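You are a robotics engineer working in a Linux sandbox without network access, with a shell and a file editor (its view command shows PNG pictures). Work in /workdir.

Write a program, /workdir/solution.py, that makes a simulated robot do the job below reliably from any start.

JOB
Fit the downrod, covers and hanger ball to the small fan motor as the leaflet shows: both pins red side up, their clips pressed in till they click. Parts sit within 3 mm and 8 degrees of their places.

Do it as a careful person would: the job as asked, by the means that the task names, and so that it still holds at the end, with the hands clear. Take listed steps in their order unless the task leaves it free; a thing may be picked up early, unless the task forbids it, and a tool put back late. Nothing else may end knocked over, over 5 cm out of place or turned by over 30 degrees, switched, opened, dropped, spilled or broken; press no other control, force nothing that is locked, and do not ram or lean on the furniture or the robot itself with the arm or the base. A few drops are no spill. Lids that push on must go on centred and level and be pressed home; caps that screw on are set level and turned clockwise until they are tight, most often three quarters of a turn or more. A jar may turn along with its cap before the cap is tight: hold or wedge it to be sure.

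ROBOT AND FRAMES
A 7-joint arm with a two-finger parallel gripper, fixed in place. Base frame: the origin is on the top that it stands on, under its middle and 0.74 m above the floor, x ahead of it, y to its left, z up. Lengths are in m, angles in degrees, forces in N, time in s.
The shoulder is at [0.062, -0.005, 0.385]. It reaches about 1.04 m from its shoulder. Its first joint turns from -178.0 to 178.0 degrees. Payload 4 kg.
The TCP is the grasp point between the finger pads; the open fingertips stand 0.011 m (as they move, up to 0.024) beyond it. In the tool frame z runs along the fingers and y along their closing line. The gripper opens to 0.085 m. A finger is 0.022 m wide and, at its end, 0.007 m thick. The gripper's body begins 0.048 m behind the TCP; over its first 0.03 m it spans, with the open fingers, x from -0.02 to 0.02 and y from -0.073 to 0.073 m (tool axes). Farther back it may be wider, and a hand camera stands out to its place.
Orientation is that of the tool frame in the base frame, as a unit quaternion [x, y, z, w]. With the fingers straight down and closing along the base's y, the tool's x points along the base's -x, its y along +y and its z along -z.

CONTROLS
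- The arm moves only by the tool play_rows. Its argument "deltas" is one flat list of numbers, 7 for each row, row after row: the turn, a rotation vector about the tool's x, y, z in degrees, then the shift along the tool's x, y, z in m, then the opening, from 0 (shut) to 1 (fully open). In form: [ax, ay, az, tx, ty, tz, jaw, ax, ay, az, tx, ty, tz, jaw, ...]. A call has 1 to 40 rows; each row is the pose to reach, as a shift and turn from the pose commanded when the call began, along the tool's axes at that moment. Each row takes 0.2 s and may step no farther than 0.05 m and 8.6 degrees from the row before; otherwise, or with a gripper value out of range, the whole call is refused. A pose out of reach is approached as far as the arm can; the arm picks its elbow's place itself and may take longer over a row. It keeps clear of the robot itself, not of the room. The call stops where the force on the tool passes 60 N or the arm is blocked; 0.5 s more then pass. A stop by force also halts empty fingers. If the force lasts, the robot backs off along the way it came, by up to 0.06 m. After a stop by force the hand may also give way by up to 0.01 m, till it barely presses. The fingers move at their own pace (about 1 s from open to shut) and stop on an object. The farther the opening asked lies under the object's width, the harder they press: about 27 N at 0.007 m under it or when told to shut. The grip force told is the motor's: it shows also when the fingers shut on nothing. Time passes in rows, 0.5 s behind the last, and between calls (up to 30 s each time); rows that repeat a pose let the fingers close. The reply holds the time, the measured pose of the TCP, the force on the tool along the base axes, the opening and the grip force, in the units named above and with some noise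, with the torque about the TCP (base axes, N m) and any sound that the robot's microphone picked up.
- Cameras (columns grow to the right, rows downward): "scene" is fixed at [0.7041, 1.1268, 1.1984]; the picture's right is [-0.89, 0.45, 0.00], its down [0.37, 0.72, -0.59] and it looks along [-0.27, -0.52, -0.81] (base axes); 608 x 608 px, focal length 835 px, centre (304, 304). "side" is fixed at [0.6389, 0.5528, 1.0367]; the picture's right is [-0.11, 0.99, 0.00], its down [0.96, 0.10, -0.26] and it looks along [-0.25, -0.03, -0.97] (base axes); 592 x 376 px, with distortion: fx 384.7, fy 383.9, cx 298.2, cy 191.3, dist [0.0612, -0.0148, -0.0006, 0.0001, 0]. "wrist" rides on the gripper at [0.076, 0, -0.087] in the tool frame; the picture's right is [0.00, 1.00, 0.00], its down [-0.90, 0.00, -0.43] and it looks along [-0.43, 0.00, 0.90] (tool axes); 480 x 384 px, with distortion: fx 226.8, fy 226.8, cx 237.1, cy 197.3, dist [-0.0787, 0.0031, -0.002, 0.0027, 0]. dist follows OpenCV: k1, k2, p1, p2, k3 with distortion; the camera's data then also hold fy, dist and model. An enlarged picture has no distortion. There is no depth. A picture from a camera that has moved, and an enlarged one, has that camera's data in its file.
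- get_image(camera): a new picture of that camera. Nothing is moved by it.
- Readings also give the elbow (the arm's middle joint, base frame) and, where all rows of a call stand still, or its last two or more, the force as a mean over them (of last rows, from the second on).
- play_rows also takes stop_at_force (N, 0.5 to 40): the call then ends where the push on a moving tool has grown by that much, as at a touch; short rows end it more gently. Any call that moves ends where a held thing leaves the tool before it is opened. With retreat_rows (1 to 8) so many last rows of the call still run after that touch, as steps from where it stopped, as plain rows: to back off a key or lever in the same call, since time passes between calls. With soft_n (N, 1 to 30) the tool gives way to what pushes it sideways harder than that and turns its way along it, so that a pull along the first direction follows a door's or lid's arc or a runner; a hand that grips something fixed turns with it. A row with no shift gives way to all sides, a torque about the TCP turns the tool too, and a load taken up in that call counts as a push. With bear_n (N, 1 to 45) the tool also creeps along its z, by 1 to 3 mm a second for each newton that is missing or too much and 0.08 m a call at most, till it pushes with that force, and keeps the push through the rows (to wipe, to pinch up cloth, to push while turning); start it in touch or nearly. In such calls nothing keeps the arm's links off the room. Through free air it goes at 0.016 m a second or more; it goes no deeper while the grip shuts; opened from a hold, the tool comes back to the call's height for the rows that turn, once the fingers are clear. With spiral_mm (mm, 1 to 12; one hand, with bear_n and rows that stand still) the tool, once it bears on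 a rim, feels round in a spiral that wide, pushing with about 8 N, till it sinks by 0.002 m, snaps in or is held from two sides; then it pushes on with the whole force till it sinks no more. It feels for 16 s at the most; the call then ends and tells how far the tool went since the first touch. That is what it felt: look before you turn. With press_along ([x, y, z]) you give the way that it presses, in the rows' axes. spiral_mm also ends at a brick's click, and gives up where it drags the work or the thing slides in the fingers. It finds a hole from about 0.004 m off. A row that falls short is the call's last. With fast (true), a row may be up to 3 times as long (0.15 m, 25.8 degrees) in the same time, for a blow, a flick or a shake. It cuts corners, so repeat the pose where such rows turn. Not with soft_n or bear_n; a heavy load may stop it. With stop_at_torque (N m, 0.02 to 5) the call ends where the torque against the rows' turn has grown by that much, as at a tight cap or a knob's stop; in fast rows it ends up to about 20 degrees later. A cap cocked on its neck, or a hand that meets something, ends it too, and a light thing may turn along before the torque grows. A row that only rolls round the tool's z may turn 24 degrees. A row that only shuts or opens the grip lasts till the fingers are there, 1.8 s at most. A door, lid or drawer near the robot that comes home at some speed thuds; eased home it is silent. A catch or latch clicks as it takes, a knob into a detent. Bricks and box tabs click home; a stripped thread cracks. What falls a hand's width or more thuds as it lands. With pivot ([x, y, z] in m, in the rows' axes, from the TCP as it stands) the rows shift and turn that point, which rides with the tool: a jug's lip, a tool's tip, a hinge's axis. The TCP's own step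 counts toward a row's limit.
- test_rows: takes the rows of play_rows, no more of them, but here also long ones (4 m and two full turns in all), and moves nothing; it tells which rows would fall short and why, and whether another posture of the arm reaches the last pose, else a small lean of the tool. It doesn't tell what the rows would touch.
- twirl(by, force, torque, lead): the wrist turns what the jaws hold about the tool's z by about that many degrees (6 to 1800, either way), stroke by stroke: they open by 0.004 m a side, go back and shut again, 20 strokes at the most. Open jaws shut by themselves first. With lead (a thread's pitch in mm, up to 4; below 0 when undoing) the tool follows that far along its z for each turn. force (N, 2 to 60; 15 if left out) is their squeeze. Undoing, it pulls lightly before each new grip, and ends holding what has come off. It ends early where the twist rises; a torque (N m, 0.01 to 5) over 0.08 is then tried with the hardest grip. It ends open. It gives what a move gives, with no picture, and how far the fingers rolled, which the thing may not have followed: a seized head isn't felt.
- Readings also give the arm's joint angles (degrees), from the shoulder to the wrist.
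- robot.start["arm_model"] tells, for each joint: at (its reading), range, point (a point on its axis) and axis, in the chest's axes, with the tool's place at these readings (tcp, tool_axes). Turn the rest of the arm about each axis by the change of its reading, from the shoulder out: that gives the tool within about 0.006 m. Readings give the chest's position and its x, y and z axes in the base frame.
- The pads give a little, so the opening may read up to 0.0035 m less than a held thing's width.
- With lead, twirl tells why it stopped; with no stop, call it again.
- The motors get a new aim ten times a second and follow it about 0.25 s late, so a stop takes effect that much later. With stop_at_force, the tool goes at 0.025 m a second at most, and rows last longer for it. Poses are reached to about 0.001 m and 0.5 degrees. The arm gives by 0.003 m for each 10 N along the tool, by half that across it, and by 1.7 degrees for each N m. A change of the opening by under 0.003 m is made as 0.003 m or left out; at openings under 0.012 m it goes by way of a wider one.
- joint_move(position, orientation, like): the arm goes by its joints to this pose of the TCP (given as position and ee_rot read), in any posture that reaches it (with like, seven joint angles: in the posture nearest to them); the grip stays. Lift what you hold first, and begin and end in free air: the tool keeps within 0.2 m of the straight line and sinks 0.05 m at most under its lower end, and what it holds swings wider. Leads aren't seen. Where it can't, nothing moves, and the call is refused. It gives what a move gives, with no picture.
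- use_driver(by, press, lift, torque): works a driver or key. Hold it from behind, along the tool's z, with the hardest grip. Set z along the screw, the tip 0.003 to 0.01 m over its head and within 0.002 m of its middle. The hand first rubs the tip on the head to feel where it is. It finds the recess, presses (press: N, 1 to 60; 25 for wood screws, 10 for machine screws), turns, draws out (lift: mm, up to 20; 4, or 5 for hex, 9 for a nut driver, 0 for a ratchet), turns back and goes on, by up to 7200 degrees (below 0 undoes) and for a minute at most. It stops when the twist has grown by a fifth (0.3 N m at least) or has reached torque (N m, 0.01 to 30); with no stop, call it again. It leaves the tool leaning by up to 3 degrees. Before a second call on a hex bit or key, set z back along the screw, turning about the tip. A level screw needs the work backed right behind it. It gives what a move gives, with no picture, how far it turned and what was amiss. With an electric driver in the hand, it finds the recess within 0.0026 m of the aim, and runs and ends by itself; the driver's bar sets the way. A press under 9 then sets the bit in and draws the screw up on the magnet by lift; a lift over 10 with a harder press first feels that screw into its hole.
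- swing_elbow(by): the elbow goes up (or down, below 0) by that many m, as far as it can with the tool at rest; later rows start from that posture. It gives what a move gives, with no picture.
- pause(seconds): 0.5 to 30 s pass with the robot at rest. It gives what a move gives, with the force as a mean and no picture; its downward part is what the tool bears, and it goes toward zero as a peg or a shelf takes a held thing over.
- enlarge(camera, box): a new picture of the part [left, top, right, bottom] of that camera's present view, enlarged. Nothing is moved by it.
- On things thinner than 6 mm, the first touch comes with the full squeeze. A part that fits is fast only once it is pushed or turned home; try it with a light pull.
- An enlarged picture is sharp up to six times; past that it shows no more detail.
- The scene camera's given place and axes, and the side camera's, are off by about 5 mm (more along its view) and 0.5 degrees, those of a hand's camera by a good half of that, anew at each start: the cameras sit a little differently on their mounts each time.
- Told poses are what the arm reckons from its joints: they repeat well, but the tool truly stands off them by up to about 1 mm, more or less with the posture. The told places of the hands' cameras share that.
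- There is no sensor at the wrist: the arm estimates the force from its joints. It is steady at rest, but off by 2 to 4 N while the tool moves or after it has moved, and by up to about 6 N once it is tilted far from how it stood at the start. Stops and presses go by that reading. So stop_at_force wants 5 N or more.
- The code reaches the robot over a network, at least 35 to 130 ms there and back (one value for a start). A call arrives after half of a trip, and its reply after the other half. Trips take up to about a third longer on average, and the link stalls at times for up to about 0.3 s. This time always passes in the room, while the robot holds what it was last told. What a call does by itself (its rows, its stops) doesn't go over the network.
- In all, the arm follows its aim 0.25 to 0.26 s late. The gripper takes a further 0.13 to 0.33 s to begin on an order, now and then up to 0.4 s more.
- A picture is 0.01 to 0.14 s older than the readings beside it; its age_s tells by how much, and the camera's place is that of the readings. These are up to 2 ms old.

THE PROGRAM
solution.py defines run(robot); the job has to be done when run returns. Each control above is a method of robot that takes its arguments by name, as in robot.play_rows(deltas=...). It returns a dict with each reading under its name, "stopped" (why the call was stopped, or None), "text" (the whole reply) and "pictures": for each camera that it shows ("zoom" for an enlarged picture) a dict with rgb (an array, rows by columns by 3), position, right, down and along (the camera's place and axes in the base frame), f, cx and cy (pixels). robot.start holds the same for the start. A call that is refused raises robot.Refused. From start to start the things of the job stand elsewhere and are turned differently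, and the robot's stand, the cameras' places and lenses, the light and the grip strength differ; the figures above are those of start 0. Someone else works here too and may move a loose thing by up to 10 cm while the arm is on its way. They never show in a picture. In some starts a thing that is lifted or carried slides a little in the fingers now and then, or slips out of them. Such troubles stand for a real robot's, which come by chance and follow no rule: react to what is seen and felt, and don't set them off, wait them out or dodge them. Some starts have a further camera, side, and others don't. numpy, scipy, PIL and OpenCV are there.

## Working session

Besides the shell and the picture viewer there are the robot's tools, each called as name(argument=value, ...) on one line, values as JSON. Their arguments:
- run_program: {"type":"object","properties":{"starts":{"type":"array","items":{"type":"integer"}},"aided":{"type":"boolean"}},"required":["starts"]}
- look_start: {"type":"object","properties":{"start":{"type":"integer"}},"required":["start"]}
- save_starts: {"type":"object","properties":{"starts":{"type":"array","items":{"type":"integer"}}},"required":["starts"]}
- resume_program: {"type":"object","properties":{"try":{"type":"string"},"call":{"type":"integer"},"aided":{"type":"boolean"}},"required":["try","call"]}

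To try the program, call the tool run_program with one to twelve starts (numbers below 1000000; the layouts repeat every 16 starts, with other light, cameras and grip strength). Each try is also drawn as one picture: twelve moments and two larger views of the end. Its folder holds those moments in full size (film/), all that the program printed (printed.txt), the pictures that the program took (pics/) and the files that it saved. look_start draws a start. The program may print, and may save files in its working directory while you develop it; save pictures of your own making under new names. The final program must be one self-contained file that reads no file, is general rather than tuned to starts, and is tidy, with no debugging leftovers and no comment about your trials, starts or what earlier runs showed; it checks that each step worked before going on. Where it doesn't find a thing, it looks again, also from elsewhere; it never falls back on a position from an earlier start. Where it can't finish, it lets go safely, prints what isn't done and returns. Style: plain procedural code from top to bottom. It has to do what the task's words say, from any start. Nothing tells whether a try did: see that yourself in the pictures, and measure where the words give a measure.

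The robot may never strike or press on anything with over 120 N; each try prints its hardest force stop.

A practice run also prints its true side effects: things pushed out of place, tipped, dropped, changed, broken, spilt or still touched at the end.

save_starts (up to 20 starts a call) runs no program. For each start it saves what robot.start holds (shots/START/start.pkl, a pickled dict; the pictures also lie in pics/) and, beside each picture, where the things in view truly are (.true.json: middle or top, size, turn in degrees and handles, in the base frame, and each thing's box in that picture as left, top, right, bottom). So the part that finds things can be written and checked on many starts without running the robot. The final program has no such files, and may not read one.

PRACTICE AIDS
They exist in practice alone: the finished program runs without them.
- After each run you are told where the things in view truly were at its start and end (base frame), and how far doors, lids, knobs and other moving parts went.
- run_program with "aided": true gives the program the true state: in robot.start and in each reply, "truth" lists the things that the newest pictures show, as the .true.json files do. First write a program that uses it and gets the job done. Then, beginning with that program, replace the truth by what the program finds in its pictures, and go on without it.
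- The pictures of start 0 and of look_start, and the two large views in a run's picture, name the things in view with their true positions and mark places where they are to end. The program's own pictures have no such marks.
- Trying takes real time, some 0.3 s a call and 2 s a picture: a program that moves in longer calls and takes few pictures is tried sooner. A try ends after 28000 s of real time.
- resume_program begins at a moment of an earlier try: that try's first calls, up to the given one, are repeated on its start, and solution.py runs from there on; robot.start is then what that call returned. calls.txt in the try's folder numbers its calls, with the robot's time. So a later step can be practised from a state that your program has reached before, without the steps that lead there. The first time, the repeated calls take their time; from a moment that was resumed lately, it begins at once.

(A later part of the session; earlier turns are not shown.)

```bash
cd /workdir && cat src/a_head.py src/d_arm.py
```

```text
"""Fits the downrod, pins, clips, covers and hanger ball to the fan motor.

Lengths are in mm, angles in degrees, poses are 4 x 4 matrices in the base frame.
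The kit frame has its origin on the table under the motor's axis, x along the
coupling's cross hole towards the downrod's holder and y towards the leaflet.
Parts are measured by fitting their outlines to the edges in enlarged pictures.
"""
from contextlib import suppress
from functools import cache
from itertools import islice, product

import cv2
import numpy as np
from scipy.linalg import block_diag
from scipy.spatial.transform import Rotation

X, Y, Z = np.eye(3)
FULL_OPENING = 85.0
BOARD_TOP = 9.0
TABLE_EDGE = -222.0
ROD_HOLDER = (175, 65)
CLIP_BLOCKS = ((-145, -112), (-205, -112))
ROD_LENGTH = 152.0
LOWER_HOLE = 107.0     # height of the coupling's cross hole
BALL_HOLE = 32.0       # height of the ball's cross hole over its foot
SLEEVE = 16.0          # outer radius of the coupling and of the ball's neck
PIN_LENGTH = 43.2      # from the head to the tip
PIN_HOLE = 36.55       # from the head to the hole for the clip
WIRE = 1.4
CLIP_PIVOT = np.array([0, 0, 9.8])     # the point of a clip's straight leg that ends on the pin's axis
CLIP_TOP = np.array([0, 3.6, 41.2])    # the top of its loop
CLIP_FOOT = np.array([0, 3.2, 0])      # the middle between its legs' ends
OVER_LOOSE_PARTS = 105.0

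rig = {}      # the robot, its last reading, the pose last commanded, the cameras' corrections
things = {}   # what has been found, by name


class Trouble(Exception):
    """A step did not work."""


class Impasse(Trouble):
    """Trying the step again would not help."""


# ---------------------------------------------------------------- poses

def unit(v):
    return v / np.maximum(np.linalg.norm(v, axis=-1, keepdims=True), 1e-9)


def shift(x, y=None, z=None):
    T = np.eye(4)
    T[:3, 3] = x if y is None else (x, y, z)
    return T


def turn(axis, degrees=1.0):
    T = np.eye(4)
    T[:3, :3] = cv2.Rodrigues(np.radians(degrees) * np.asarray(axis, float))[0]
    return T


def inverse(T):
    return np.linalg.inv(T)


def carry(T, points):
    return np.asarray(points, float) @ T[:3, :3].T + T[:3, 3]


def turn_vector(T):
    return Rotation.from_matrix(T[:3, :3]).as_rotvec(degrees=True)


def turned_about(T, point, rotation):
    return shift(point) @ rotation @ shift(-np.asarray(point)) @ T


def angle_between(a, b):
    return float(np.degrees(np.arccos(np.clip(unit(a) @ unit(b), -1, 1))))


def aligning(a, b):
    """The least turn that brings direction a onto b."""
    return turn(unit(np.cross(a, b)), angle_between(a, b))


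def heading(v):
    return float(np.degrees(np.arctan2(v[1], v[0])))


def wrapped(degrees, period=360.0):
    return (degrees + period / 2) % period - period / 2


def apart(A, B):
    """Distance and angle between two poses."""
    D = inverse(A) @ B
    return float(np.linalg.norm(D[:3, 3])), float(np.linalg.norm(turn_vector(D)))


def part_way(A, B, share):
    """The pose this share of the way from one to the other."""
    D = inverse(A) @ B
    return A @ shift(D[:3, 3] * share) @ turn(turn_vector(D), share)


def hand_turn(azimuth, lean=0.0):
    """Fingers down with the camera towards the azimuth; the hand leans that way too, or away if lean < 0."""
    return turn(Z, azimuth) @ turn(Y, lean) @ turn(X, 180)


# ---------------------------------------------------------------- the arm's postures and clearance

def chain(joints):
    """The tool's pose, and each joint's point and axis, at these joint angles."""
    arm, T = rig["arm"], np.eye(4)
    points, axes = [], []
    for point, axis, change in zip(arm["points"], arm["axes"], joints - arm["at"]):
        points.append(carry(T, point))
        axes.append(T[:3, :3] @ axis)
        step = turn(axis, change)
        step[:3, 3] = point - step[:3, :3] @ point
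        T = T @ step
    return T @ arm["tool"], np.array(points), np.array(axes)


def beyond_range(joints, margin):
    low, high = rig["arm"]["range"].T
    return joints - np.clip(joints, low + margin, high - margin)


def settle(goal, joints, limits=1.0):
    """Joint angles near the given ones that reach the goal, elbow up and off the joints' ends; None if there are none."""
    for _ in range(40):
        T, points, axes = chain(joints)
        miss = np.r_[T[:3, 3] - goal[:3, 3], 5 * turn_vector(T @ inverse(goal))]
        over = beyond_range(joints, np.array([25, 3, 25, 6, 25, 10, 25]))
        J = np.vstack([np.radians(np.cross(axes, T[:3, 3] - points)).T, 5 * axes.T,
                       0.02 * np.eye(7)[2], 0.1 * limits * np.diag(over != 0), 0.03 * np.eye(7)])
        step = np.linalg.lstsq(J, -np.r_[miss, 0.02 * joints[2], 0.1 * limits * over, np.zeros(7)], rcond=None)[0]
        joints = joints + step * min(1.0, 20 / (np.abs(step).max() + 1e-9))
        if np.abs(step).max() < 0.3:
            break
    return joints if np.linalg.norm(miss) < 4 and not (limits and beyond_range(joints, 2.5).any()) else None


def stretch(T):
    """How far the wrist is from the shoulder with the tool at T."""
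    return float(np.linalg.norm(carry(T, rig["arm"]["wrist"]) - rig["arm"]["points"][1]))


def in_reach(T, spare=6.0):
    return 0.37 * rig["arm"]["span"] < stretch(T) < rig["arm"]["span"] - spare


def postures(goal, near):
    """The postures that reach the goal, the easiest first."""
    if not in_reach(goal, 2.0):
        return []
    outward = heading(carry(goal, rig["arm"]["wrist"]) - rig["arm"]["points"][0])
    plain = settle(goal, np.array([outward, 40, 0, 80, 5, 50, wrapped(heading(goal[:3, 0]) - outward)]), limits=0)
    if plain is None:
        return []
    found = []
    for seed in (wrapped(plain), wrapped(plain * [1, 1, 1, 1, 1, -1, 1] + [0, 0, 0, 0, 180, 0, 180])):
        others = [seed - 360 * np.sign(seed[k]) * np.eye(7)[k] for k in (4, 6) if abs(seed[k]) > 150]
        found += [q for q in (settle(goal, s) for s in [seed] + others) if q is not None and arm_clearance(q) > 0]
    return sorted(found, key=lambda q: 2 * abs(q[2]) + 0.4 * abs(q[4]) + 0.6 * np.abs(q - near).max())


def kit():
    return things["board"]["T"]


def room_clearance(points):
    """How far points of the kit frame are from the leaflet, the wiring boxes beside the board and the wall."""
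    x, y, z = points.T
    leaflet = np.max([np.abs(x) - 265, z - 270, 0.87 * (140 - y) + 0.5 * z], axis=0)
    return np.min([leaflet, np.max([405 - x, 40 - y, z - 45], axis=0), 470 - y], axis=0)


def clearance(points, without=()):
    """The least distance from these points to what stands on the table."""
    if "motor" not in things:
        return float(points[:, 2].min() - 240)
    least = min(room_clearance(carry(inverse(kit()), points)).min(), STAND["distance"](points).min())
    if "table" not in without:
        least = min(least, points[:, 2].min())
    for name, thing in things.items():
        if name not in without and not thing["held"] and not thing.get("lost"):
            middle, radius = thing["shape"]["bound"]
            near = points[np.linalg.norm(points - carry(thing["T"], middle), axis=1) < radius + max(least, 0)]
            if len(near):
                least = min(least, thing["shape"]["distance"](carry(inverse(thing["T"]), near)).min())
    return float(least)


def links(joints, count):
    """Points along the middle of the upper arm, the forearm and the wrist."""
    T, points, _ = chain(joints)
    corners = [points[1], points[3], points[5], carry(T, [0, 0, -180])]
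    return np.vstack([np.linspace(a, b, count) for a, b in zip(corners, corners[1:])])


def arm_clearance(joints):
    return clearance(links(joints, 6)) - 50


def hand_points(width):
    """Points all over the hand and what it holds, in the tool frame."""
    load = [carry(t["T"], t["shape"]["skin"]) for t in things.values() if t["held"]]
    return np.vstack([hand_shape(width)["skin"]] + load)


# ---------------------------------------------------------------- moving

def take_reading(reply):
    """Notes a reply. The readings differ a little from the wrist camera's data, by which the tool's pose is counted."""
    T = shift(1000 * np.asarray(reply["position"]))
    T[:3, :3] = Rotation.from_quat(reply["ee_rot"]).as_matrix()
    rig.update(reading=T, tool=shift(rig.get("offset", 0 * Z)) @ T, width=1000 * reply["width"],
               joints=np.array(reply["joint angles"], float), force=np.array(reply["force"], float), still=False)
    rig["heard"] = rig.get("heard", "") + str(reply.get("heard") or "")
    return reply


def set_up(robot):
    start, model = robot.start, robot.start["arm_model"]
    things.clear()
    rig.clear()
    take_reading(start)
    chest = shift(1000 * np.asarray(start["chest position"]))
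    chest[:3, :3] = np.transpose(start["chest axes"])
    tool = shift(1000 * np.asarray(model["tcp"]))
    tool[:3, :3] = Rotation.from_matrix(np.transpose(model["tool_axes"])).as_matrix()
    tool = chest @ tool
    points = carry(chest, 1000 * np.asarray(model["point"]))
    rig["arm"] = dict(points=points, axes=unit(np.asarray(model["axis"]) @ chest[:3, :3].T), tool=tool,
                      at=np.array(model["at"]), range=np.array(model["range"], float), wrist=carry(inverse(tool), points[5]),
                      span=np.linalg.norm(points[3] - points[1]) + np.linalg.norm(points[5] - points[3]))
    rig["arm"]["range"][1, 0] = -6.0   # farther back the upper arm comes near the pole
    rig.update(robot=robot, aim=tool.copy(), opening=FULL_OPENING, drift=np.eye(4), still=True, barred=[],
               cameras=start["pictures"], mount=inverse(tool) @ camera_pose(start["pictures"]["wrist"]),
               lens=dict(wrist=estimate(np.eye(4), [3, 3, 4, 0.3, 0.3, 0.3]),
                         scene=estimate(np.eye(4), [5, 5, 10, 0.5, 0.5, 0.5])))


def held():
    return next((name for name, thing in things.items() if thing["held"]), None)


def check_grip(reply):
    """Notices when the held part is no longer between the fingers."""
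    name = held()
    if name and ("left the tool" in str(reply["stopped"]) or rig["width"] < max(0.5, things[name]["gripped"] - 4)):
        things[name].update(T=rig["tool"] @ things[name]["T"], held=False, lost=True)
        raise Trouble(f"the {name} slipped out of the fingers")


def steps_through(poses, pace):
    """Steps of pace mm that lead from the first pose straight through the others."""
    steps = []
    for last, goal in zip(poses, poses[1:]):
        distance, angle = apart(last, goal)
        count = int(max(distance / pace, angle / min(7.0, 2 * pace))) + 1
        steps += [part_way(last, goal, k / count) for k in range(1, count + 1)]
    return steps


def rows_of(poses):
    offsets = [inverse(rig["aim"]) @ T for T in poses]
    return [float(v) for D in offsets for v in (*turn_vector(D), *D[:3, 3] / 1000, rig["opening"] / FULL_OPENING)]


def glide(*goals, pace=25.0, dwell=0, **how):
    """Moves in straight lines through the goals. Returns why the move stopped early, or None."""
    steps = steps_through([rig["aim"], *goals], pace) + [goals[-1]] * dwell
    for first in range(0, len(steps), 40):
        poses = steps[first:first + 40]
        reply = take_reading(rig["robot"].play_rows(deltas=rows_of(poses), **how))
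        distance, angle = apart(rig["reading"], poses[-1])
        stopped = reply["stopped"] or ("it fell short" if distance > 20 or angle > 6 else None)
        rig["aim"] = (rig["reading"] if stopped else poses[-1]).copy()
        check_grip(reply)
        if stopped:
            return stopped
    return None


def set_jaws(opening):
    """Orders an opening for the empty hand and waits for the fingers."""
    before, rig["opening"] = rig["width"], opening
    if abs(before - opening) > 1:
        glide(rig["aim"])
    for _ in range(3):
        if opening > before + 2 and abs(rig["width"] - opening) > 1.5:
            glide(rig["aim"], dwell=2)


def raised(T, height):
    """T lifted by so much, and drawn in or pushed out as far as the arm's reach asks."""
    T = shift(0, 0, height) @ T
    outward = unit((carry(T, rig["arm"]["wrist"]) - rig["arm"]["points"][1]) * [1, 1, 0])
    for _ in range(20 if height else 0):
        if not in_reach(T):
            T = shift(outward * (5 if stretch(T) < 0.6 * rig["arm"]["span"] else -5)) @ T
    return T


def joint_path(first, last, step):
    return np.linspace(first, last, int(np.abs(last - first).max() / step) + 4)


def swing_is_clear(first, last, points, wide=False):
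    """Whether turning all joints evenly from one posture to the other keeps clear and near the straight line.

    A wide berth is kept all the way; a narrow one may shrink towards the ends."""
    path = joint_path(first, last, 3)
    poses = [chain(q)[0] for q in path]
    track = np.array([T[:3, 3] for T in poses])
    line = np.linspace(track[0], track[-1], 20)
    if np.linalg.norm(track[:, None] - line, axis=2).min(axis=1).max() > 170:
        return False
    if track[:, 2].min() < min(track[0, 2], track[-1, 2]) - 40:
        return False
    if np.ptp(track[:, :2], axis=0).max() > 80 and min(carry(T, points)[:, 2].min() for T in poses) < OVER_LOOSE_PARTS:
        return False
    arm_room, length = min(0.0, arm_clearance(first) - 1), sum(sum(apart(A, B)) for A, B in zip(poses, poses[1:]))
    for T, q in zip(poses, path):
        from_ends = min(sum(apart(T, end)) for end in (poses[0], poses[-1]))
        berth = min(48, 8 + length / 4) if wide else min(18, 8 + from_ends / 5)
        if clearance(carry(T, points)) < berth or arm_clearance(q) < arm_room:
            return False
    return True


def climb(T, joints, level, points):
    """Poses from T up to this level, the hand getting more upright if it has to, and the last posture; None if barred."""
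    height = level - T[2, 3]
    if height <= 0:
        return [T], joints
    room, erect = min(3.0, clearance(carry(T, points)) - 0.5), turn_vector(aligning(T[:3, 2], -Z))
    for share in (0, 0.4, 0.8):
        poses = [T, raised(T, min(40.0, 0.4 * height)), raised(turned_about(T, T[:3, 3], turn(erect, share)), height)]
        end = settle_near(poses[-1], joints)
        if end is not None and not beyond_range(end, 2).any() and all(
                clearance(carry(step, points)) > room for step in steps_through(poses, 15)):
            return poses, end
    return None


def routes(goal):
    """Ways to the goal: the poses to rise through, the postures to swing through and the poses to come down through."""
    points, ends, climbs = hand_points(rig["width"]), postures(goal, rig["joints"]), {}
    choices = product(range(len(ends)), (1, 2, 3), (True, False))
    for rank, hops, wide in sorted(choices, key=lambda choice: np.dot(choice, [1.5, 1, -1.2])):
        for level in (0, *range(130, 431, 30)):
            for T, joints in (rig["aim"], rig["joints"]), (goal, ends[rank]):
                if (level, *joints) not in climbs:
                    climbs[level, *joints] = climb(T, joints, level, points)
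            up, down = climbs[level, *rig["joints"]], climbs[level, *ends[rank]]
            stops = np.linspace(up[1], down[1], hops + 1) if up and down else []
            if len(stops) and all(swing_is_clear(p, q, points, wide) for p, q in zip(stops, stops[1:])):
                yield up[0][1:], [(chain(q)[0], q) for q in stops[1:-1]] + [(down[0][-1], down[1])], down[0][-2::-1]
                break


def settle_near(goal, joints):
    """The posture in which a short straight move from these joint angles ends."""
    for _ in range(14):
        T, points, axes = chain(joints)
        miss, over = np.r_[T[:3, 3] - goal[:3, 3], 5 * turn_vector(T @ inverse(goal))], beyond_range(joints, 4)
        J = np.vstack([np.radians(np.cross(axes, T[:3, 3] - points)).T, 5 * axes.T, np.diag(over != 0), 0.3 * np.eye(7)])
        step = np.linalg.lstsq(J, -np.r_[miss, over, np.zeros(7)], rcond=None)[0]
        joints = joints + step * min(1.0, 12 / (np.abs(step).max() + 1e-9))
    return joints if np.linalg.norm(miss) < 5 else None


def way_is_clear(poses, rooms):
    """Whether the arm can go straight from where it is through the poses, the hand keeping so much room on the way to each."""
    points, joints = hand_points(rig["width"]), rig["joints"]
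    arm_room = min(5.0, arm_clearance(joints) - 1)
    for last, goal, room in zip([rig["aim"], *poses], poses, rooms):
        for T in steps_through([last, goal], 15):
            joints = settle_near(T, joints) if in_reach(T, 3) and clearance(carry(T, points)) > room else None
            if joints is None or beyond_range(joints, 3).any() or arm_clearance(joints) < arm_room:
                return False
    return not beyond_range(joints, 20)[::2].any()


def swing(T, joints):
    """Turns the joints to this pose and posture; if that is refused, goes by rows or in halves. Returns whether the arm could."""
    robot = rig["robot"]
    try:
        reply = take_reading(robot.joint_move(position=(T[:3, 3] / 1000).tolist(), like=joints.tolist(),
                                              orientation=Rotation.from_matrix(T[:3, :3]).as_quat().tolist()))
        rig["aim"] = (T if apart(rig["reading"], T)[0] < 5 else rig["reading"]).copy()
        check_grip(reply)
        stopped = reply["stopped"]
    except robot.Refused:
        poses = [chain(q)[0] for q in joint_path(rig["joints"], joints, 12)[1:-1]] + [T]
        if "fall short" in robot.test_rows(deltas=rows_of(poses))["text"]:
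            half, before = (joints - rig["joints"]) / 2, rig["joints"]
            if np.abs(half).max() < 30 or not swing(chain(before + half)[0], before + half):
                return False
            return np.abs(before + half - rig["joints"]).max() < 25 and swing(T, joints)
        stopped = glide(*poses)
    rig["drift"] = np.eye(4)
    if stopped:
        raise Trouble("the arm was stopped on its way")
    return True


def stand_tall():
    """Lifts the hand high and turns it upright. Returns whether that changed anything."""
    points = hand_points(rig["width"])
    up = climb(rig["aim"], rig["joints"], 350, points)
    if up is None:
        return False
    top = up[0][-1]
    upright = raised(turned_about(top, top[:3, 3], aligning(top[:3, 2], -Z)), 20)
    if sum(apart(upright, rig["aim"])) < 30 or any(clearance(carry(T, points)) < 15 for T in steps_through([top, upright], 15)):
        return False
    glide(*up[0][1:], upright)
    return True


def low_way(goal, floor, room):
    """Poses that lead nearly straight to the goal, over this height and this far from things; None if there are none."""
    points, ends = hand_points(rig["width"]), (rig["aim"], goal)
    rises = [max(0.0, floor - carry(T, points)[:, 2].min()) for T in ends]
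    for more in sorted(product((0, 25, 60, 110), repeat=2), key=sum):
        first, last = (raised(T, height) for T, height in zip(ends, np.add(rises, more)))
        step = shift(last[:3, 3] - first[:3, 3])
        for between in first, inverse(step) @ last, step @ first:
            if way_is_clear([first, between, last, goal], [3, room, room, 3]):
                return first, between, last, goal
    return None


def travel(goal):
    """Goes to the goal over everything that stands on the table; where there is no way, from higher up."""
    for _ in range(8):
        start = rig["aim"]
        for up, hops, down in routes(goal):
            if up:
                glide(*up)
            if swing_is_clear(rig["joints"], hops[0][1], hand_points(rig["width"])) and all(swing(*hop) for hop in hops):
                if down:
                    glide(*down)
                if apart(goal, rig["reading"])[0] < 6:
                    return
            if rig["aim"] is not start:
                break
        else:
            if not stand_tall():
                break
    rig["barred"].append(goal)
    raise Trouble("the arm found no clear way")


def travel_low(goal, floor, room, **how):
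    """Goes to the goal by a short and low way if there is one, so that what is held can't fall far."""
    poses, rig["drift"] = low_way(goal, floor, room), np.eye(4)
    if poses is None or glide(*poses, **how):
        travel(goal)


# ---------------------------------------------------------------- taking pictures

def come_to_rest():
    if not rig["still"]:
        check_grip(take_reading(rig["robot"].pause(seconds=0.6)))
        rig["still"] = True


def snapshot(camera):
    come_to_rest()
    return make_view(rig["robot"].get_image(camera=camera)["pictures"][camera], camera)


def enlargement(camera, box):
    come_to_rest()
    return rig["robot"].enlarge(camera=camera, box=[int(v) for v in np.round(box)])["pictures"]["zoom"]


def close_up(camera, point, size):
    """An enlarged view that takes in about size mm around a point."""
    come_to_rest()
    whole = rig["cameras"][camera]
    told = rig["tool"] @ rig["mount"] if camera == "wrist" else camera_pose(whole)
    local = carry(inverse(told @ rig["lens"][camera]["T"]), point)
    flat = np.clip(local[:2] / max(local[2], 1.0), -1.3, 1.3)
    bend = whole["dist"][0] if whole.get("dist") is not None else 0.0
    frame = np.array(whole["rgb"].shape[1::-1], float)
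    half = frame / 2 * np.clip(size * whole["f"] / max(local[2], 1.0) / frame[1], 1 / 6, 0.9)
    middle = np.clip(whole["f"] * flat * (1 + bend * flat @ flat) + [whole["cx"], whole["cy"]], half, frame - half)
    view = make_view(enlargement(camera, np.r_[middle - half, middle + half]), camera)
    if camera == "wrist":
        rig.update(tool=view["tool"].copy(), offset=(view["tool"] - rig["reading"])[:3, 3])
    return view


def mosaic():
    """One sharp view of all that the wrist camera sees beyond the fingers, put together from four enlargements."""
    frame = np.tile(rig["cameras"]["wrist"]["rgb"].shape[1::-1], 2)
    pictures = [enlargement("wrist", frame * [u, v, u + 0.37, v + 0.37]) for u in (0.15, 0.48) for v in (0, 0.33)]
    f = pictures[0]["f"]
    starts = np.array([(-p["cx"] * f / p["f"], -p["cy"] * f / p["f"]) for p in pictures])
    ends = starts + [frame[:2] * f / p["f"] for p in pictures]
    corner = np.sort(starts, axis=0)[1]
    size = tuple((np.sort(ends, axis=0)[-2] - corner).astype(int).tolist())
    total, weights = 0.0, 0.0
    for picture, start in zip(pictures, starts):
        k, rgb = f / picture["f"], np.ascontiguousarray(picture["rgb"])
        into = np.c_[k * np.eye(2), start - corner + (k - 1) / 2]
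        ramps = [np.minimum(np.arange(n), np.arange(n)[::-1]).clip(0, 25) ** 2 + 1.0 for n in rgb.shape[:2]]
        weight = cv2.warpAffine(np.outer(*ramps).astype(np.float32), into, size)[..., None] + 1e-6
        total = total + weight * cv2.warpAffine(rgb, into, size, borderMode=cv2.BORDER_REPLICATE)
        weights = weights + weight
    return make_view(dict(pictures[0], rgb=total / weights + 0.5, cx=-corner[0], cy=-corner[1]), "wrist")


def looking_at(point, azimuth, lean, distance):
    """The tool's pose that puts the point in the middle of the wrist picture."""
    return shift(point) @ hand_turn(azimuth, lean) @ shift(-carry(rig["mount"], [0, 0, distance]))


def can_stand(T, room, width=None, without=()):
    points = carry(T, hand_points(rig["width"] if width is None else width))
    return in_reach(T) and clearance(points, without) > room and bool(postures(T, rig["joints"]))


def look_from(point, azimuth, lean, distance):
    """Brings the wrist camera to look at the point, as nearly from the given side as the arm and the room allow."""
    options = [(abs(a) / 3 + abs(b) + c / 3, a, b, c) for a in range(-180, 180, 15)
               for b in range(-50, 41, 10) for c in (0, 30, 70, 120, 180) if abs(lean + b) <= 56]
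    poses = (looking_at(point, azimuth + a, lean + b, distance + c) for _, a, b, c in sorted(options))
    for T in islice((T for T in poses if can_stand(T, 22)), 0, 60, 20):
        with suppress(Trouble):
            return travel(T)
    raise Trouble("the camera can't be brought there")
```

```bash
cd /workdir && sed -n 1,480p src/h_fit.py
```

```text
# ---------------------------------------------------------------- places on the motor

# In the leaflet's order: what each part goes on, and its seat in that part's frame.
SEATS = {"rod": ("motor", (0, 0, 91)), "lower pin": ("motor", (SLEEVE, 0, LOWER_HOLE)),
         "lower clip": ("lower pin", -PIN_HOLE * X - CLIP_PIVOT), "cover": ("rod", (0, 0, -9)), "ring": ("cover", (0, 0, 62)),
         "canopy": ("cover", (0, 0, 72)), "ball": ("rod", (0, 0, 104)), "upper pin": ("ball", (SLEEVE, 0, BALL_HOLE)),
         "upper clip": ("upper pin", -PIN_HOLE * X - CLIP_PIVOT)}
# Parts that are lined up with the motor however their hosts have turned, and the point of the host that they go by.
SQUARE_WITH_MOTOR = {"ball": (0, 0, 136), "upper pin": (0, 0, BALL_HOLE),
                     "lower clip": (-PIN_HOLE, 0, 0), "upper clip": (-PIN_HOLE, 0, 0)}
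# The loose part whose cross holes a pin has to find.
PIERCED = {"lower pin": "rod", "upper pin": "ball"}
# How far from its seat a part is halted to be lined up, and from where on it has entered its way there.
HALTS = dict(rod=(62, 46, 40, 35), pin=(58, 51, 48.5, 46), clip=(24, 21, 18, 15.3), cover=(185, 168, 163, 112),
             ring=(120, 104, 36, 30), canopy=(110, 94, 24, 19), ball=(72, 60, 55, 51))
ENTRY = dict(rod=32, pin=42, clip=12, cover=160, ring=99, canopy=89, ball=48)
# The point of a part to look at while it is fitted, and how much round it.
FOCUS = dict(rod=((0, 0, 10), 110), pin=((-30, 0, 0), 90), clip=((0, 3, 12), 55), cover=((0, 0, 45), 150),
             ring=((0, 0, 0), 100), canopy=((0, 0, 20), 150), ball=((0, 0, 15), 100))
# How far a fitted part may have shifted since it was last seen.
PLAY = dict(rod=(0.2, 0.2, 0.2, 0.6, 0.6, 1), pin=(0.8, 0.3, 0.3, 2.5, 0.6, 0.6), clip=(1, 1, 1.5, 3, 3, 4),
            cover=(0.6, 0.6, 0.5, 0.6, 0.6, 1), ring=(0.6, 0.6, 1, 1, 1, 1), canopy=(0.8, 0.8, 1, 1, 1, 1),
            ball=(0.8, 0.8, 0.3, 0.5, 0.5, 0.7))
IN_THE_FINGERS = np.array([1.5, 0.4, 1.5, 1.5, 3, 1.5])


def way_out(name):
    """The direction, in the part's frame, from which it is pushed to its seat."""
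    return X if kind(name) == "pin" else Z


def seat_of(name, short=0.0):
    """Where a part is to end, or so far short of that."""
    host, place = SEATS[name]
    T = things[host]["T"]
    if name in SQUARE_WITH_MOTOR:
        point, motor = SQUARE_WITH_MOTOR[name], things["motor"]["T"]
        T = shift(carry(T, point) - carry(motor, point)) @ motor
    return T @ shift(place + short * way_out(name))


def off_seat(name):
    return inverse(seat_of(name)) @ pose_of(name)


def misfit(name):
    """How far a part is short of its seat, how far beside the way to it, and by how much it is turned."""
    D = off_seat(name)
    short = float(D[:3, 3] @ way_out(name))
    angle = angle_between(D[:3, 2], Z) if things[name]["shape"].get("plain") else apart(D, np.eye(4))[1]
    return short, float(np.linalg.norm(D[:3, 3] - short * way_out(name))), angle


def roll_of(name):
    """How far a pin or a clip is turned about the pin's axis."""
    return heading(off_seat(name)[1:3, 1])


def yaw_of(name):
    """How far a part is turned about the vertical."""
    return heading(off_seat(name)[:3, 0])


def is_seated(name):
    short, beside, angle = misfit(name)
    return np.hypot(short, beside) < 2.5 and angle < (4 if name in ("rod", "ball") else 6)


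def is_entered(name):
    """Whether the part is so far on its way that it can only be moved along it."""
    short, beside, _ = misfit(name)
    return -10 < short < ENTRY[kind(name)] and beside < 12


def lies_in_hole(name):
    """Whether this is a pin so far in that it can only slide and roll."""
    return kind(name) == "pin" and is_entered(name) and misfit(name)[0] < 30


def stands_in_pin(name):
    """Whether this is a clip that has been let go with its leg in the pin's hole, however the pin has rolled."""
    if kind(name) != "clip" or things[name]["held"] or things[name].get("lost"):
        return False
    *aside, along = carry(inverse(off_seat(name)), CLIP_PIVOT)
    return np.hypot(*aside) < 4 and 3 < along < 14


def stands_askew(name):
    """Whether a clip is out of line with its pin, and it is still worth trying to square it. Once clicked it can't turn."""
    thing = things[name]
    if not stands_in_pin(name) or "clicked" in thing:
        return False
    return thing.get("upset") or angle_between(off_seat(name)[:3, 0], X) > 5.5 + thing.get("squared", 0)


def needs_pin_set(name):
    """Whether the pin has to be set right for this clip: it is not home, or it has rolled aside with the clip.

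    The lower pin is out of sight later on, so it is left with the least roll."""
    thing, pin = things[name], SEATS[name][0]
    if not stands_in_pin(name):
        return not is_done(pin)
    most = 20 if "clicked" not in thing else 2.5 if pin == "lower pin" else 5.5
    return (misfit(pin)[0] > 2 or abs(roll_of(name)) > most) and thing.get("righted", 0) < 3


def is_barred(name):
    """Whether this is a pin whose cross holes have turned away before it is in."""
    return name in PIERCED and not is_entered(name) and abs(wrapped(yaw_of(PIERCED[name]), 180)) > 4


def is_done(name):
    thing = things[name]
    return not thing["held"] and not thing.get("lost") and ("clicked" in thing if kind(name) == "clip" else is_seated(name))


# ---------------------------------------------------------------- watching the part at hand

def hosts_of(name):
    """The fitted parts to measure along with this one, each allowed its play, and the motor if it is near."""
    host = SEATS[name][0]
    free = [n for n in (host, "ball" if name == "upper clip" else "rod") if n not in ("motor", name)]
    for n in free:
        doubt(things[n], PLAY[kind(n)])
    return list(dict.fromkeys(free)), ["motor"] if name in ("rod", "lower pin", "lower clip", "cover") else []


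def doubt_grip(body, way, spread):
    return doubt(body, spread, inverse(body["T"]) @ shift(way["pinch"]))


def spun_guesses(name):
    """Ways in which the rod or the ball may have turned about its axis."""
    thing = things[name]
    spins = range(-40, 41, 8) if name in ("rod", "ball") else ()
    return [doubt(dict(thing, T=thing["T"] @ turn(Z, spin)), [1, 1, 1, 1, 1, 4]) for spin in spins]


def rolled_guesses(name):
    """Ways in which a pin may lie in its hole."""
    thing, short = things[name], misfit(name)[0]
    frame = inverse(tool_now()) if thing["held"] else np.eye(4)
    poses = [frame @ seat_of(name, s) @ turn(X, roll) for s in {0, 6, 3 * round(short / 3)} for roll in range(0, 360, 15)]
    return [doubt(dict(T=T, shape=thing["shape"], held=thing["held"]), [3, 0.5, 0.5, 8, 1, 1]) for T in poses]


def standing_guesses(name, rolls):
    """Ways in which a clip may stand in its pin's hole. Its straight leg alone would pass for a clip seen edge-on."""
    yaws, play = ((0,), 3) if "clicked" in things[name] else (range(-30, 31, 15), 10)
    poses = [seat_of(name, 0.5) @ turned_about(turn(Z, yaw), CLIP_PIVOT, turn(X, roll)) for roll in rolls for yaw in yaws]
    return [doubt(dict(things[name], T=T), [1, 1, 1, 8, 3, play], shift(CLIP_PIVOT)) for T in poses]


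def slid_guesses(name):
    """Ways in which the held part may have slid down or swung between the pads, or been squared up by them."""
    thing = things[name]
    pinch, down, starts = thing["way"]["pinch"], unit(-tool_now()[2, :3] * [1, 0, 1]), [thing["T"]]
    if kind(name) == "pin":
        face = max((side * thing["T"][:3, k] for k in (1, 2) for side in (1, -1)), key=lambda normal: normal[1])
        squared = turned_about(thing["T"], pinch, aligning(face, Y))
        starts = [squared, thing["T"]] if angle_between(face, Y) > 4 else [squared]
    poses = [shift(length * down) @ turned_about(T, pinch, turn(Y, angle))
             for T, angle, length in product(starts, range(-36, 37, 9), (0, 5, 10, 15))]
    return [doubt_grip(dict(T=T, shape=thing["shape"], held=True), thing["way"], 2 * IN_THE_FINGERS) for T in poses]


def finds_it_slid(name, gain):
    """Looks whether quite another pose of the held part agrees better by so much, and if so takes note of that."""
    thing = things[name]
    views = both_cameras(middle_of(name), frame_size(thing["shape"]) + 30)
    before = best_fit(views, [thing], [thing], bystanders(), (0,))[0]
    guesses = rolled_guesses(name) if lies_in_hole(name) else slid_guesses(name) + spun_guesses(name)
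    quality, _, body = likeliest(views, name, guesses)
    if quality < max(SEEN, before + gain):
        return False
    thing.update(T=body["T"], anchor=body["T"], quality=0.0)
    return True


def sees_load(name, free=(), fixed=(), wider=0.0):
    """Measures how the held part sits in the fingers, together with the given things. Returns whether it is seen.

    The wrist camera alone tells little of a part's place between the pads: it only corrects what both cameras saw last."""
    thing, (point, size) = things[name], FOCUS[kind(name)]
    free_pin = kind(name) == "pin" and not is_entered(name)
    for again in (True, False):
        views = both_cameras(carry(pose_of(name), point), size + wider)
        wrist, scene = (share_in_sight(view, name) for view in views)
        if wrist + scene < 0.2:
            return True
        from_both = scene > (0.35 if free_pin else 0.2)
        slack = 1.0 if from_both else 0.1 if free_pin or kind(name) == "clip" else 0.4
        thing["T"] = thing["T" if from_both else "anchor"]
        doubt_grip(thing, thing["way"], IN_THE_FINGERS * [slack, 1, slack, 1, slack, 1])
        quality = observe(views, [name, *free], fixed)
        edge_on = kind(name) == "clip" and not from_both
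        gain = 0.1 if free_pin and not from_both else 0.04
        if quality > max(0.7, thing["quality"] - 0.07) or edge_on or not (again and finds_it_slid(name, gain)):
            break
    thing.update(quality=quality, from_both=from_both, anchor=thing["T" if from_both else "anchor"])
    return quality > SEEN


def look_at_load(name, wider=0.0):
    """Measures the held part against what it is to go on."""
    if not sees_load(name, *hosts_of(name), wider):
        raise Trouble(f"the {name} is not seen in the fingers")


def has_slid(name):
    """Whether the part sits in the fingers too differently from the grip that was planned."""
    way = things[name]["way"]
    distance, angle = apart(*(T @ shift(way["pinch"]) for T in (way["T"], inverse(things[name]["T"]))))
    return distance > 3 or angle > 6


def follow_motor():
    """Measures whether the motor has slid on the board, by the lowest part that shows, and moves all on it along."""
    stack = ["motor"] + [n for n in SEATS if is_entered(n) and not things[n]["held"] and not things[n].get("lost")]
    lead, height = ("ball", 220) if "ball" in stack else ("rod", 215) if "cover" in stack else ("motor", 105)
    before = doubt_resting(things[lead], [2, 2, 0.02, 0.01, 0.01, 0.7 if lead == "motor" else 0.05])["T"]
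    observe(both_cameras(carry(things["motor"]["T"], height * Z), 90), [lead])
    slid = things[lead]["T"] @ inverse(before)
    for name in stack:
        things[name]["T"] = slid @ (before if name == lead else things[name]["T"])


def sees_in_place(name):
    """Measures a part that rests on the motor against what it rests on. Returns whether it is seen."""
    thing, spread = things[name], 3 * np.array(PLAY[kind(name)])
    views = both_cameras(middle_of(name), frame_size(thing["shape"]) + 25)
    guesses, fair = (rolled_guesses(name), 0.75) if lies_in_hole(name) else (spun_guesses(name), 0.85)
    if guesses and (before := best_fit(views, [doubt(thing, spread)], [thing], bystanders(), (0,))[0]) < fair:
        quality, _, body = likeliest(views, name, guesses)
        if quality > before + 0.06:
            thing["T"] = body["T"]
    free, fixed = hosts_of(name)
    doubt(thing, spread)
    thing["quality"] = observe(views, [name, *free], fixed)
    return thing["quality"] > SEEN


def sees_standing(name, views):
    """Measures how a clip stands in its pin, which is also the best measure of the pin's roll. Returns whether it does."""
    thing, pin = things[name], SEATS[name][0]
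    quality, _, body = likeliest(views, name, standing_guesses(name, range(-12, 13, 6)))
    if quality < 0.8:
        quality, _, body = likeliest(views, name, standing_guesses(name, range(-110, 111, 10)))
    thing.update(T=body["T"], lost=quality < 0.7)
    if not stands_in_pin(name):
        return False
    things[pin].update(T=things[pin]["T"] @ turn(X, roll_of(name) - roll_of(pin) + (0 if "clicked" in thing else 5)), lost=False)
    free, fixed = hosts_of(name)
    doubt(thing, PLAY["clip"], shift(CLIP_PIVOT))
    thing["quality"] = observe(views, [name, *free], fixed)
    return stands_in_pin(name)


def look_at_resting(name):
    thing = things[name]
    if is_entered(name):
        sees_in_place(name)
    else:
        tilt = 4 if kind(name) == "pin" else 2
        doubt_resting(thing, [1, 1, 0.7, 2, 2, 2] if kind(name) == "clip" else [2, 2, 1, tilt, tilt, 3])
        thing["quality"] = observe(both_cameras(middle_of(name), frame_size(thing["shape"])), [name])
    if thing["quality"] < SEEN:
        thing["lost"] = True
        raise Trouble(f"the {name} is not seen where it was")


def inspect_pin(name):
    """Looks down on a pin in its hole for how far it is in and where its red face points."""
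    look_from(carry(things[name]["T"], 5.5 * X), heading(seat_of(name)[:3, 0]), 0, 200)
    follow_motor()
    quality, _, body = likeliest(both_cameras(middle_of(name), 110), name, rolled_guesses(name))
    things[name].update(T=body["T"], lost=quality < SEEN)


def inspect_clip(name):
    """Looks at a clip that should stand in its pin: face-on and, if that leaves open how it is turned, from the side.

    One that has clicked can't have left its pin, nor that its hole."""
    (pin, place), clicked, views = SEATS[name], "clicked" in things[name], []
    for azimuth, lean in (0, 25), (65, 15), (-65, 15):
        look_from(carry(seat_of(name), 20 * Z), heading(-seat_of(name)[:3, 0]) + azimuth, lean, 190)
        follow_motor()
        views = both_cameras(carry(seat_of(name), 18 * Z), 100) + views
        if sees_standing(name, views) and (clicked or len(views) > 2 or share_in_sight(views[1], name) > 0.4):
            return
    things[name]["lost"] = True
    inspect_pin(pin)
    things[pin]["lost"] &= not clicked
    things[name].update(T=things[pin]["T"] @ shift(place), lost=not clicked)


def look_at_fitted(name):
    """Measures a part that has been let go on the motor, if need be from other sides; if it is not there, it is lost."""
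    thing, short = things[name], misfit(name)[0]
    sunk = shift(-short * seat_of(name)[:3, 2]) @ thing["T"]
    guesses = [thing["T"]] if kind(name) == "pin" or short < 1 else [sunk, thing["T"]]
    for azimuth in (None, 0, 90, -90):
        if azimuth is not None:
            look_from(middle_of(name), outward(middle_of(name)) + azimuth, -5, 260)
        for thing["T"] in guesses:
            thing["lost"] = not sees_in_place(name)
            if not thing["lost"]:
                return
    if lies_in_hole(name):
        inspect_pin(name)


# ---------------------------------------------------------------- taking and laying down

def steer(name, pose, **how):
    """Moves the held part from where it is seen to be to the pose."""
    return glide(pose @ inverse(pose_of(name)) @ rig["aim"], **how)


def withdraw(distance=50.0):
    """Takes the open hand away by the clearest of a few straight ways."""
    back, closing = -rig["aim"][:3, 2], rig["aim"][:3, 1]

    def room(way):
        poses = [shift(way * h) @ tool_now() for h in (3, 7, 12, 20, 30, distance)]
        return sum(min(hand_room(T, rig["width"], ["table"]), 4) for T in poses) - 100 * (not in_reach(poses[-1], 3))

    inward = unit((rig["arm"]["points"][0] - rig["aim"][:3, 3]) * [1, 1, 0])
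    ways = [Z, back, unit(back + Z), unit(back + 0.5 * inward), unit(Z + 0.5 * inward), unit(back - 0.5 * back[2] * Z)]
    way = max(ways, key=room)
    glide(shift(10 * unit(way - closing * (way @ closing))) @ rig["aim"], shift(way * distance) @ rig["aim"], pace=8)


def ready_jaws(opening):
    """Orders an opening for the empty hand, once nothing stands between the fingers or close beside them.

    The fingers would leave out a small change, so that is made by way of a wider opening."""
    openings = [opening + 8, opening] if 0.7 < abs(rig["width"] - opening) < 3.5 else [opening]
    for _ in range(5):
        if min(hand_room(tool_now(), width, ["table"]) for width in np.linspace(rig["width"], openings[0], 8)) > 5:
            break
        withdraw(35)
    for opening in openings:
        set_jaws(opening)


def let_go(name):
    """Opens the fingers and takes the hand away.

    For a clip they open no wider than the rod beside it allows, and leave it straight away from the pin, not to roll that."""
    thing = things[name]
    thing.update(T=pose_of(name), held=False)
    for opening in (5.5, 6.5, 8) if kind(name) == "clip" else (thing["way"]["opening"],):
        if rig["width"] < thing["gripped"] + 2:
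            set_jaws(opening)
    if stands_in_pin(name):
        glide(shift(thing["T"][:3, :3] @ [0, 4, 17]) @ rig["aim"], pace=3, stop_at_force=10)
    withdraw()


def as_gripped(name):
    """The pose in which a part is to be taken. A clip that leans in its block is set square, or it would jam there."""
    T = things[name]["T"]
    if kind(name) != "clip" or T[2, 2] < 0.95 or is_entered(name):
        return T
    across = kit()[:3, 0] * np.sign(kit()[:3, 0] @ T[:3, 0])
    return turned_about(T, carry(T, CLIP_FOOT + 5 * Z), aligning(T[:3, 0], across))


def pick(name, way):
    """Comes down on the part and takes it. Returns False if it turns out not to lie as the grip needs it."""
    thing = things[name]
    if kind(name) == "clip":
        look_from(middle_of(name), heading(-thing["T"][:3, 0]), 25, 190)
        look_at_resting(name)
    ready_jaws(way["opening"])
    travel(above(thing["T"] @ way["T"], 45, way))
    for height in (15, 0):
        look_at_resting(name)
        if np.isinf(cost_of_taking(name, way, as_gripped(name), -0.8)):
            return False
        onto = as_gripped(name) @ way["T"]
        if glide(above(onto, height, way) @ inverse(tool_now()) @ rig["aim"], pace=3 if height else 1.5, stop_at_force=8):
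            raise Trouble(f"the hand met something on its way to the {name}")
    in_hand = shift((inverse(tool_now()) @ onto)[:3, 3] * [1, 0, 1]) @ inverse(way["T"])
    set_jaws(max(0.0, way["width"] - 8))
    if rig["width"] > way["width"] + 1:
        glide(rig["aim"], dwell=3)
    if not max(0.5, way["width"] - 4) < rig["width"] < way["width"] + 2.5:
        set_jaws(way["opening"])
        thing["lost"] = True
        raise Trouble(f"the fingers did not close on the {name}")
    thing.update(T=in_hand, anchor=in_hand, held=True, way=way, gripped=rig["width"])
    return True


def lift(name):
    """Lifts the part that was just taken; one that sticks is left where it is."""
    start = rig["aim"]
    freed = start @ shift(0, 0, -30) if things[name]["way"].get("ducks") else shift(0, 0, 14) @ start
    if glide(freed, pace=2.5, stop_at_force=9 if kind(name) == "clip" else 20):
        glide(start, pace=2, stop_at_force=9)
        let_go(name)
        raise Trouble(f"the {name} sticks")
    glide(shift(0, 0, 16) @ freed, raised(freed, 31), pace=5)
    leave_the_edge(name)
    if not sees_load(name):
        raise Trouble(f"the {name} is not seen in the fingers")


def leave_the_edge(name):
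    """Carries a part that was lifted near the table's edge in over the board, as far as the way is clear."""
    start, middle = rig["aim"], middle_of(name)
    steps = [length * turn(Z, azimuth)[:3, 0] for length in (30, 60, 90, 120) for azimuth in range(0, 360, 20)]
    gains = [(safety(middle + step) - safety(middle) - 0.15 * np.linalg.norm(step), shift(step) @ start) for step in steps]
    for T in best_first(gains, 10) if carry(inverse(kit()), middle)[1] < TABLE_EDGE + 95 else []:
        if way_is_clear([T], [12]):
            return glide(T, pace=5, stop_at_force=10)


def sidesteps(name, step):
    """Small steps to the sides of a part's way in, first across the edges of the cross holes."""
    first = Z if kind(name) == "pin" else X
    return [step * k * side for k in (1, 2, 3) for side in (first, -first, Y, -Y)]


def lay_down(name, place):
    """Sets the held part down by feel, then looks how it has come to rest."""
    travel_low(shift(0, 0, 45) @ place @ inverse(things[name]["T"]), 0, 12, pace=5, stop_at_force=12)
    for height in (28, 14) if kind(name) in ("rod", "clip") else (6,):
        sees_load(name)
        steer(name, shift(0, 0, height) @ place, pace=4, stop_at_force=6)
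    for aside in [0 * X] + sidesteps(name, 0.5):
        steer(name, shift(0, 0, -0.5) @ place @ shift(aside), pace=1.2, stop_at_force=6)
        if kind(name) != "clip" or pose_of(name)[2, 3] < place[2, 3] + 4:
            break
        steer(name, shift(0, 0, 13) @ place @ shift(aside), pace=2)
    let_go(name)
    if kind(name) != "clip":
        look_from(middle_of(name), outward(middle_of(name)), -10, 260)
        if not recognise(name, things[name]["T"], fallen=True):
            things[name]["lost"] = True


def put_aside(name):
    """Lays the held part down on an open spot: upright if the grip allows that, else as it hangs."""
    part, way = kind(name), present_grip(name)
    for gap, rest in product((0, 12), (rests(part)[0], grounded(part, pose_of(name)))):
        for poses in places(name, rest) if clears_floor(part, shift(0, 0, gap) @ rest, way) else []:
            for _, place in cheapest(poses, lambda T: cost_of_taking(name, way, shift(0, 0, gap) @ T, -0.8), 18):
                return lay_down(name, shift(0, 0, gap) @ place)
    raise Impasse(f"there is no place to put the {name} down")


def goals_for(name, first, last=0.0):
    """The ways through which the part may go, from so far short of its seat to so far.

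    A symmetric part may go in with a spin; a pin that lies rolled in its hole may be left with some of that roll."""
    options = [(0, 0, 0)]
    if things[name]["shape"].get("plain"):
        options = [(0, spin, 0) for spin in range(0, 360, 15)]
    elif name in ("rod", "ball"):
        options = [(abs(wrapped(spin - yaw_of(name))), spin, 0) for spin in (0, 180)]
    elif kind(name) == "pin" and is_entered(name):
        options += [(5 * abs(roll), 0, roll) for roll in range(-150, 151, 15) if abs(roll) < abs(roll_of(name)) - 20]
    stops = list(np.linspace(last, first, int((first - last) / 45) + 2))
    if kind(name) == "clip" and not things[name]["held"]:
        stops.append(last - 2)
    return [dict(cost=cost, spin=spin, roll=roll, short=last,
                 poses=[seat_of(name, short) @ turn(Z, spin) @ turn(X, roll) for short in stops]) for cost, spin, roll in options]


def aimed(name, way, goal):
    """The grip together with where it is to leave the part. A symmetric part's turn is counted from that goal."""
    thing, spin = things[name], turn(Z, goal["spin"])
    thing["T"] = thing["T"] @ inverse(spin)
    return dict(way, T=spin @ way["T"], short=goal["short"], roll=goal["roll"])


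def exchange(name):
```

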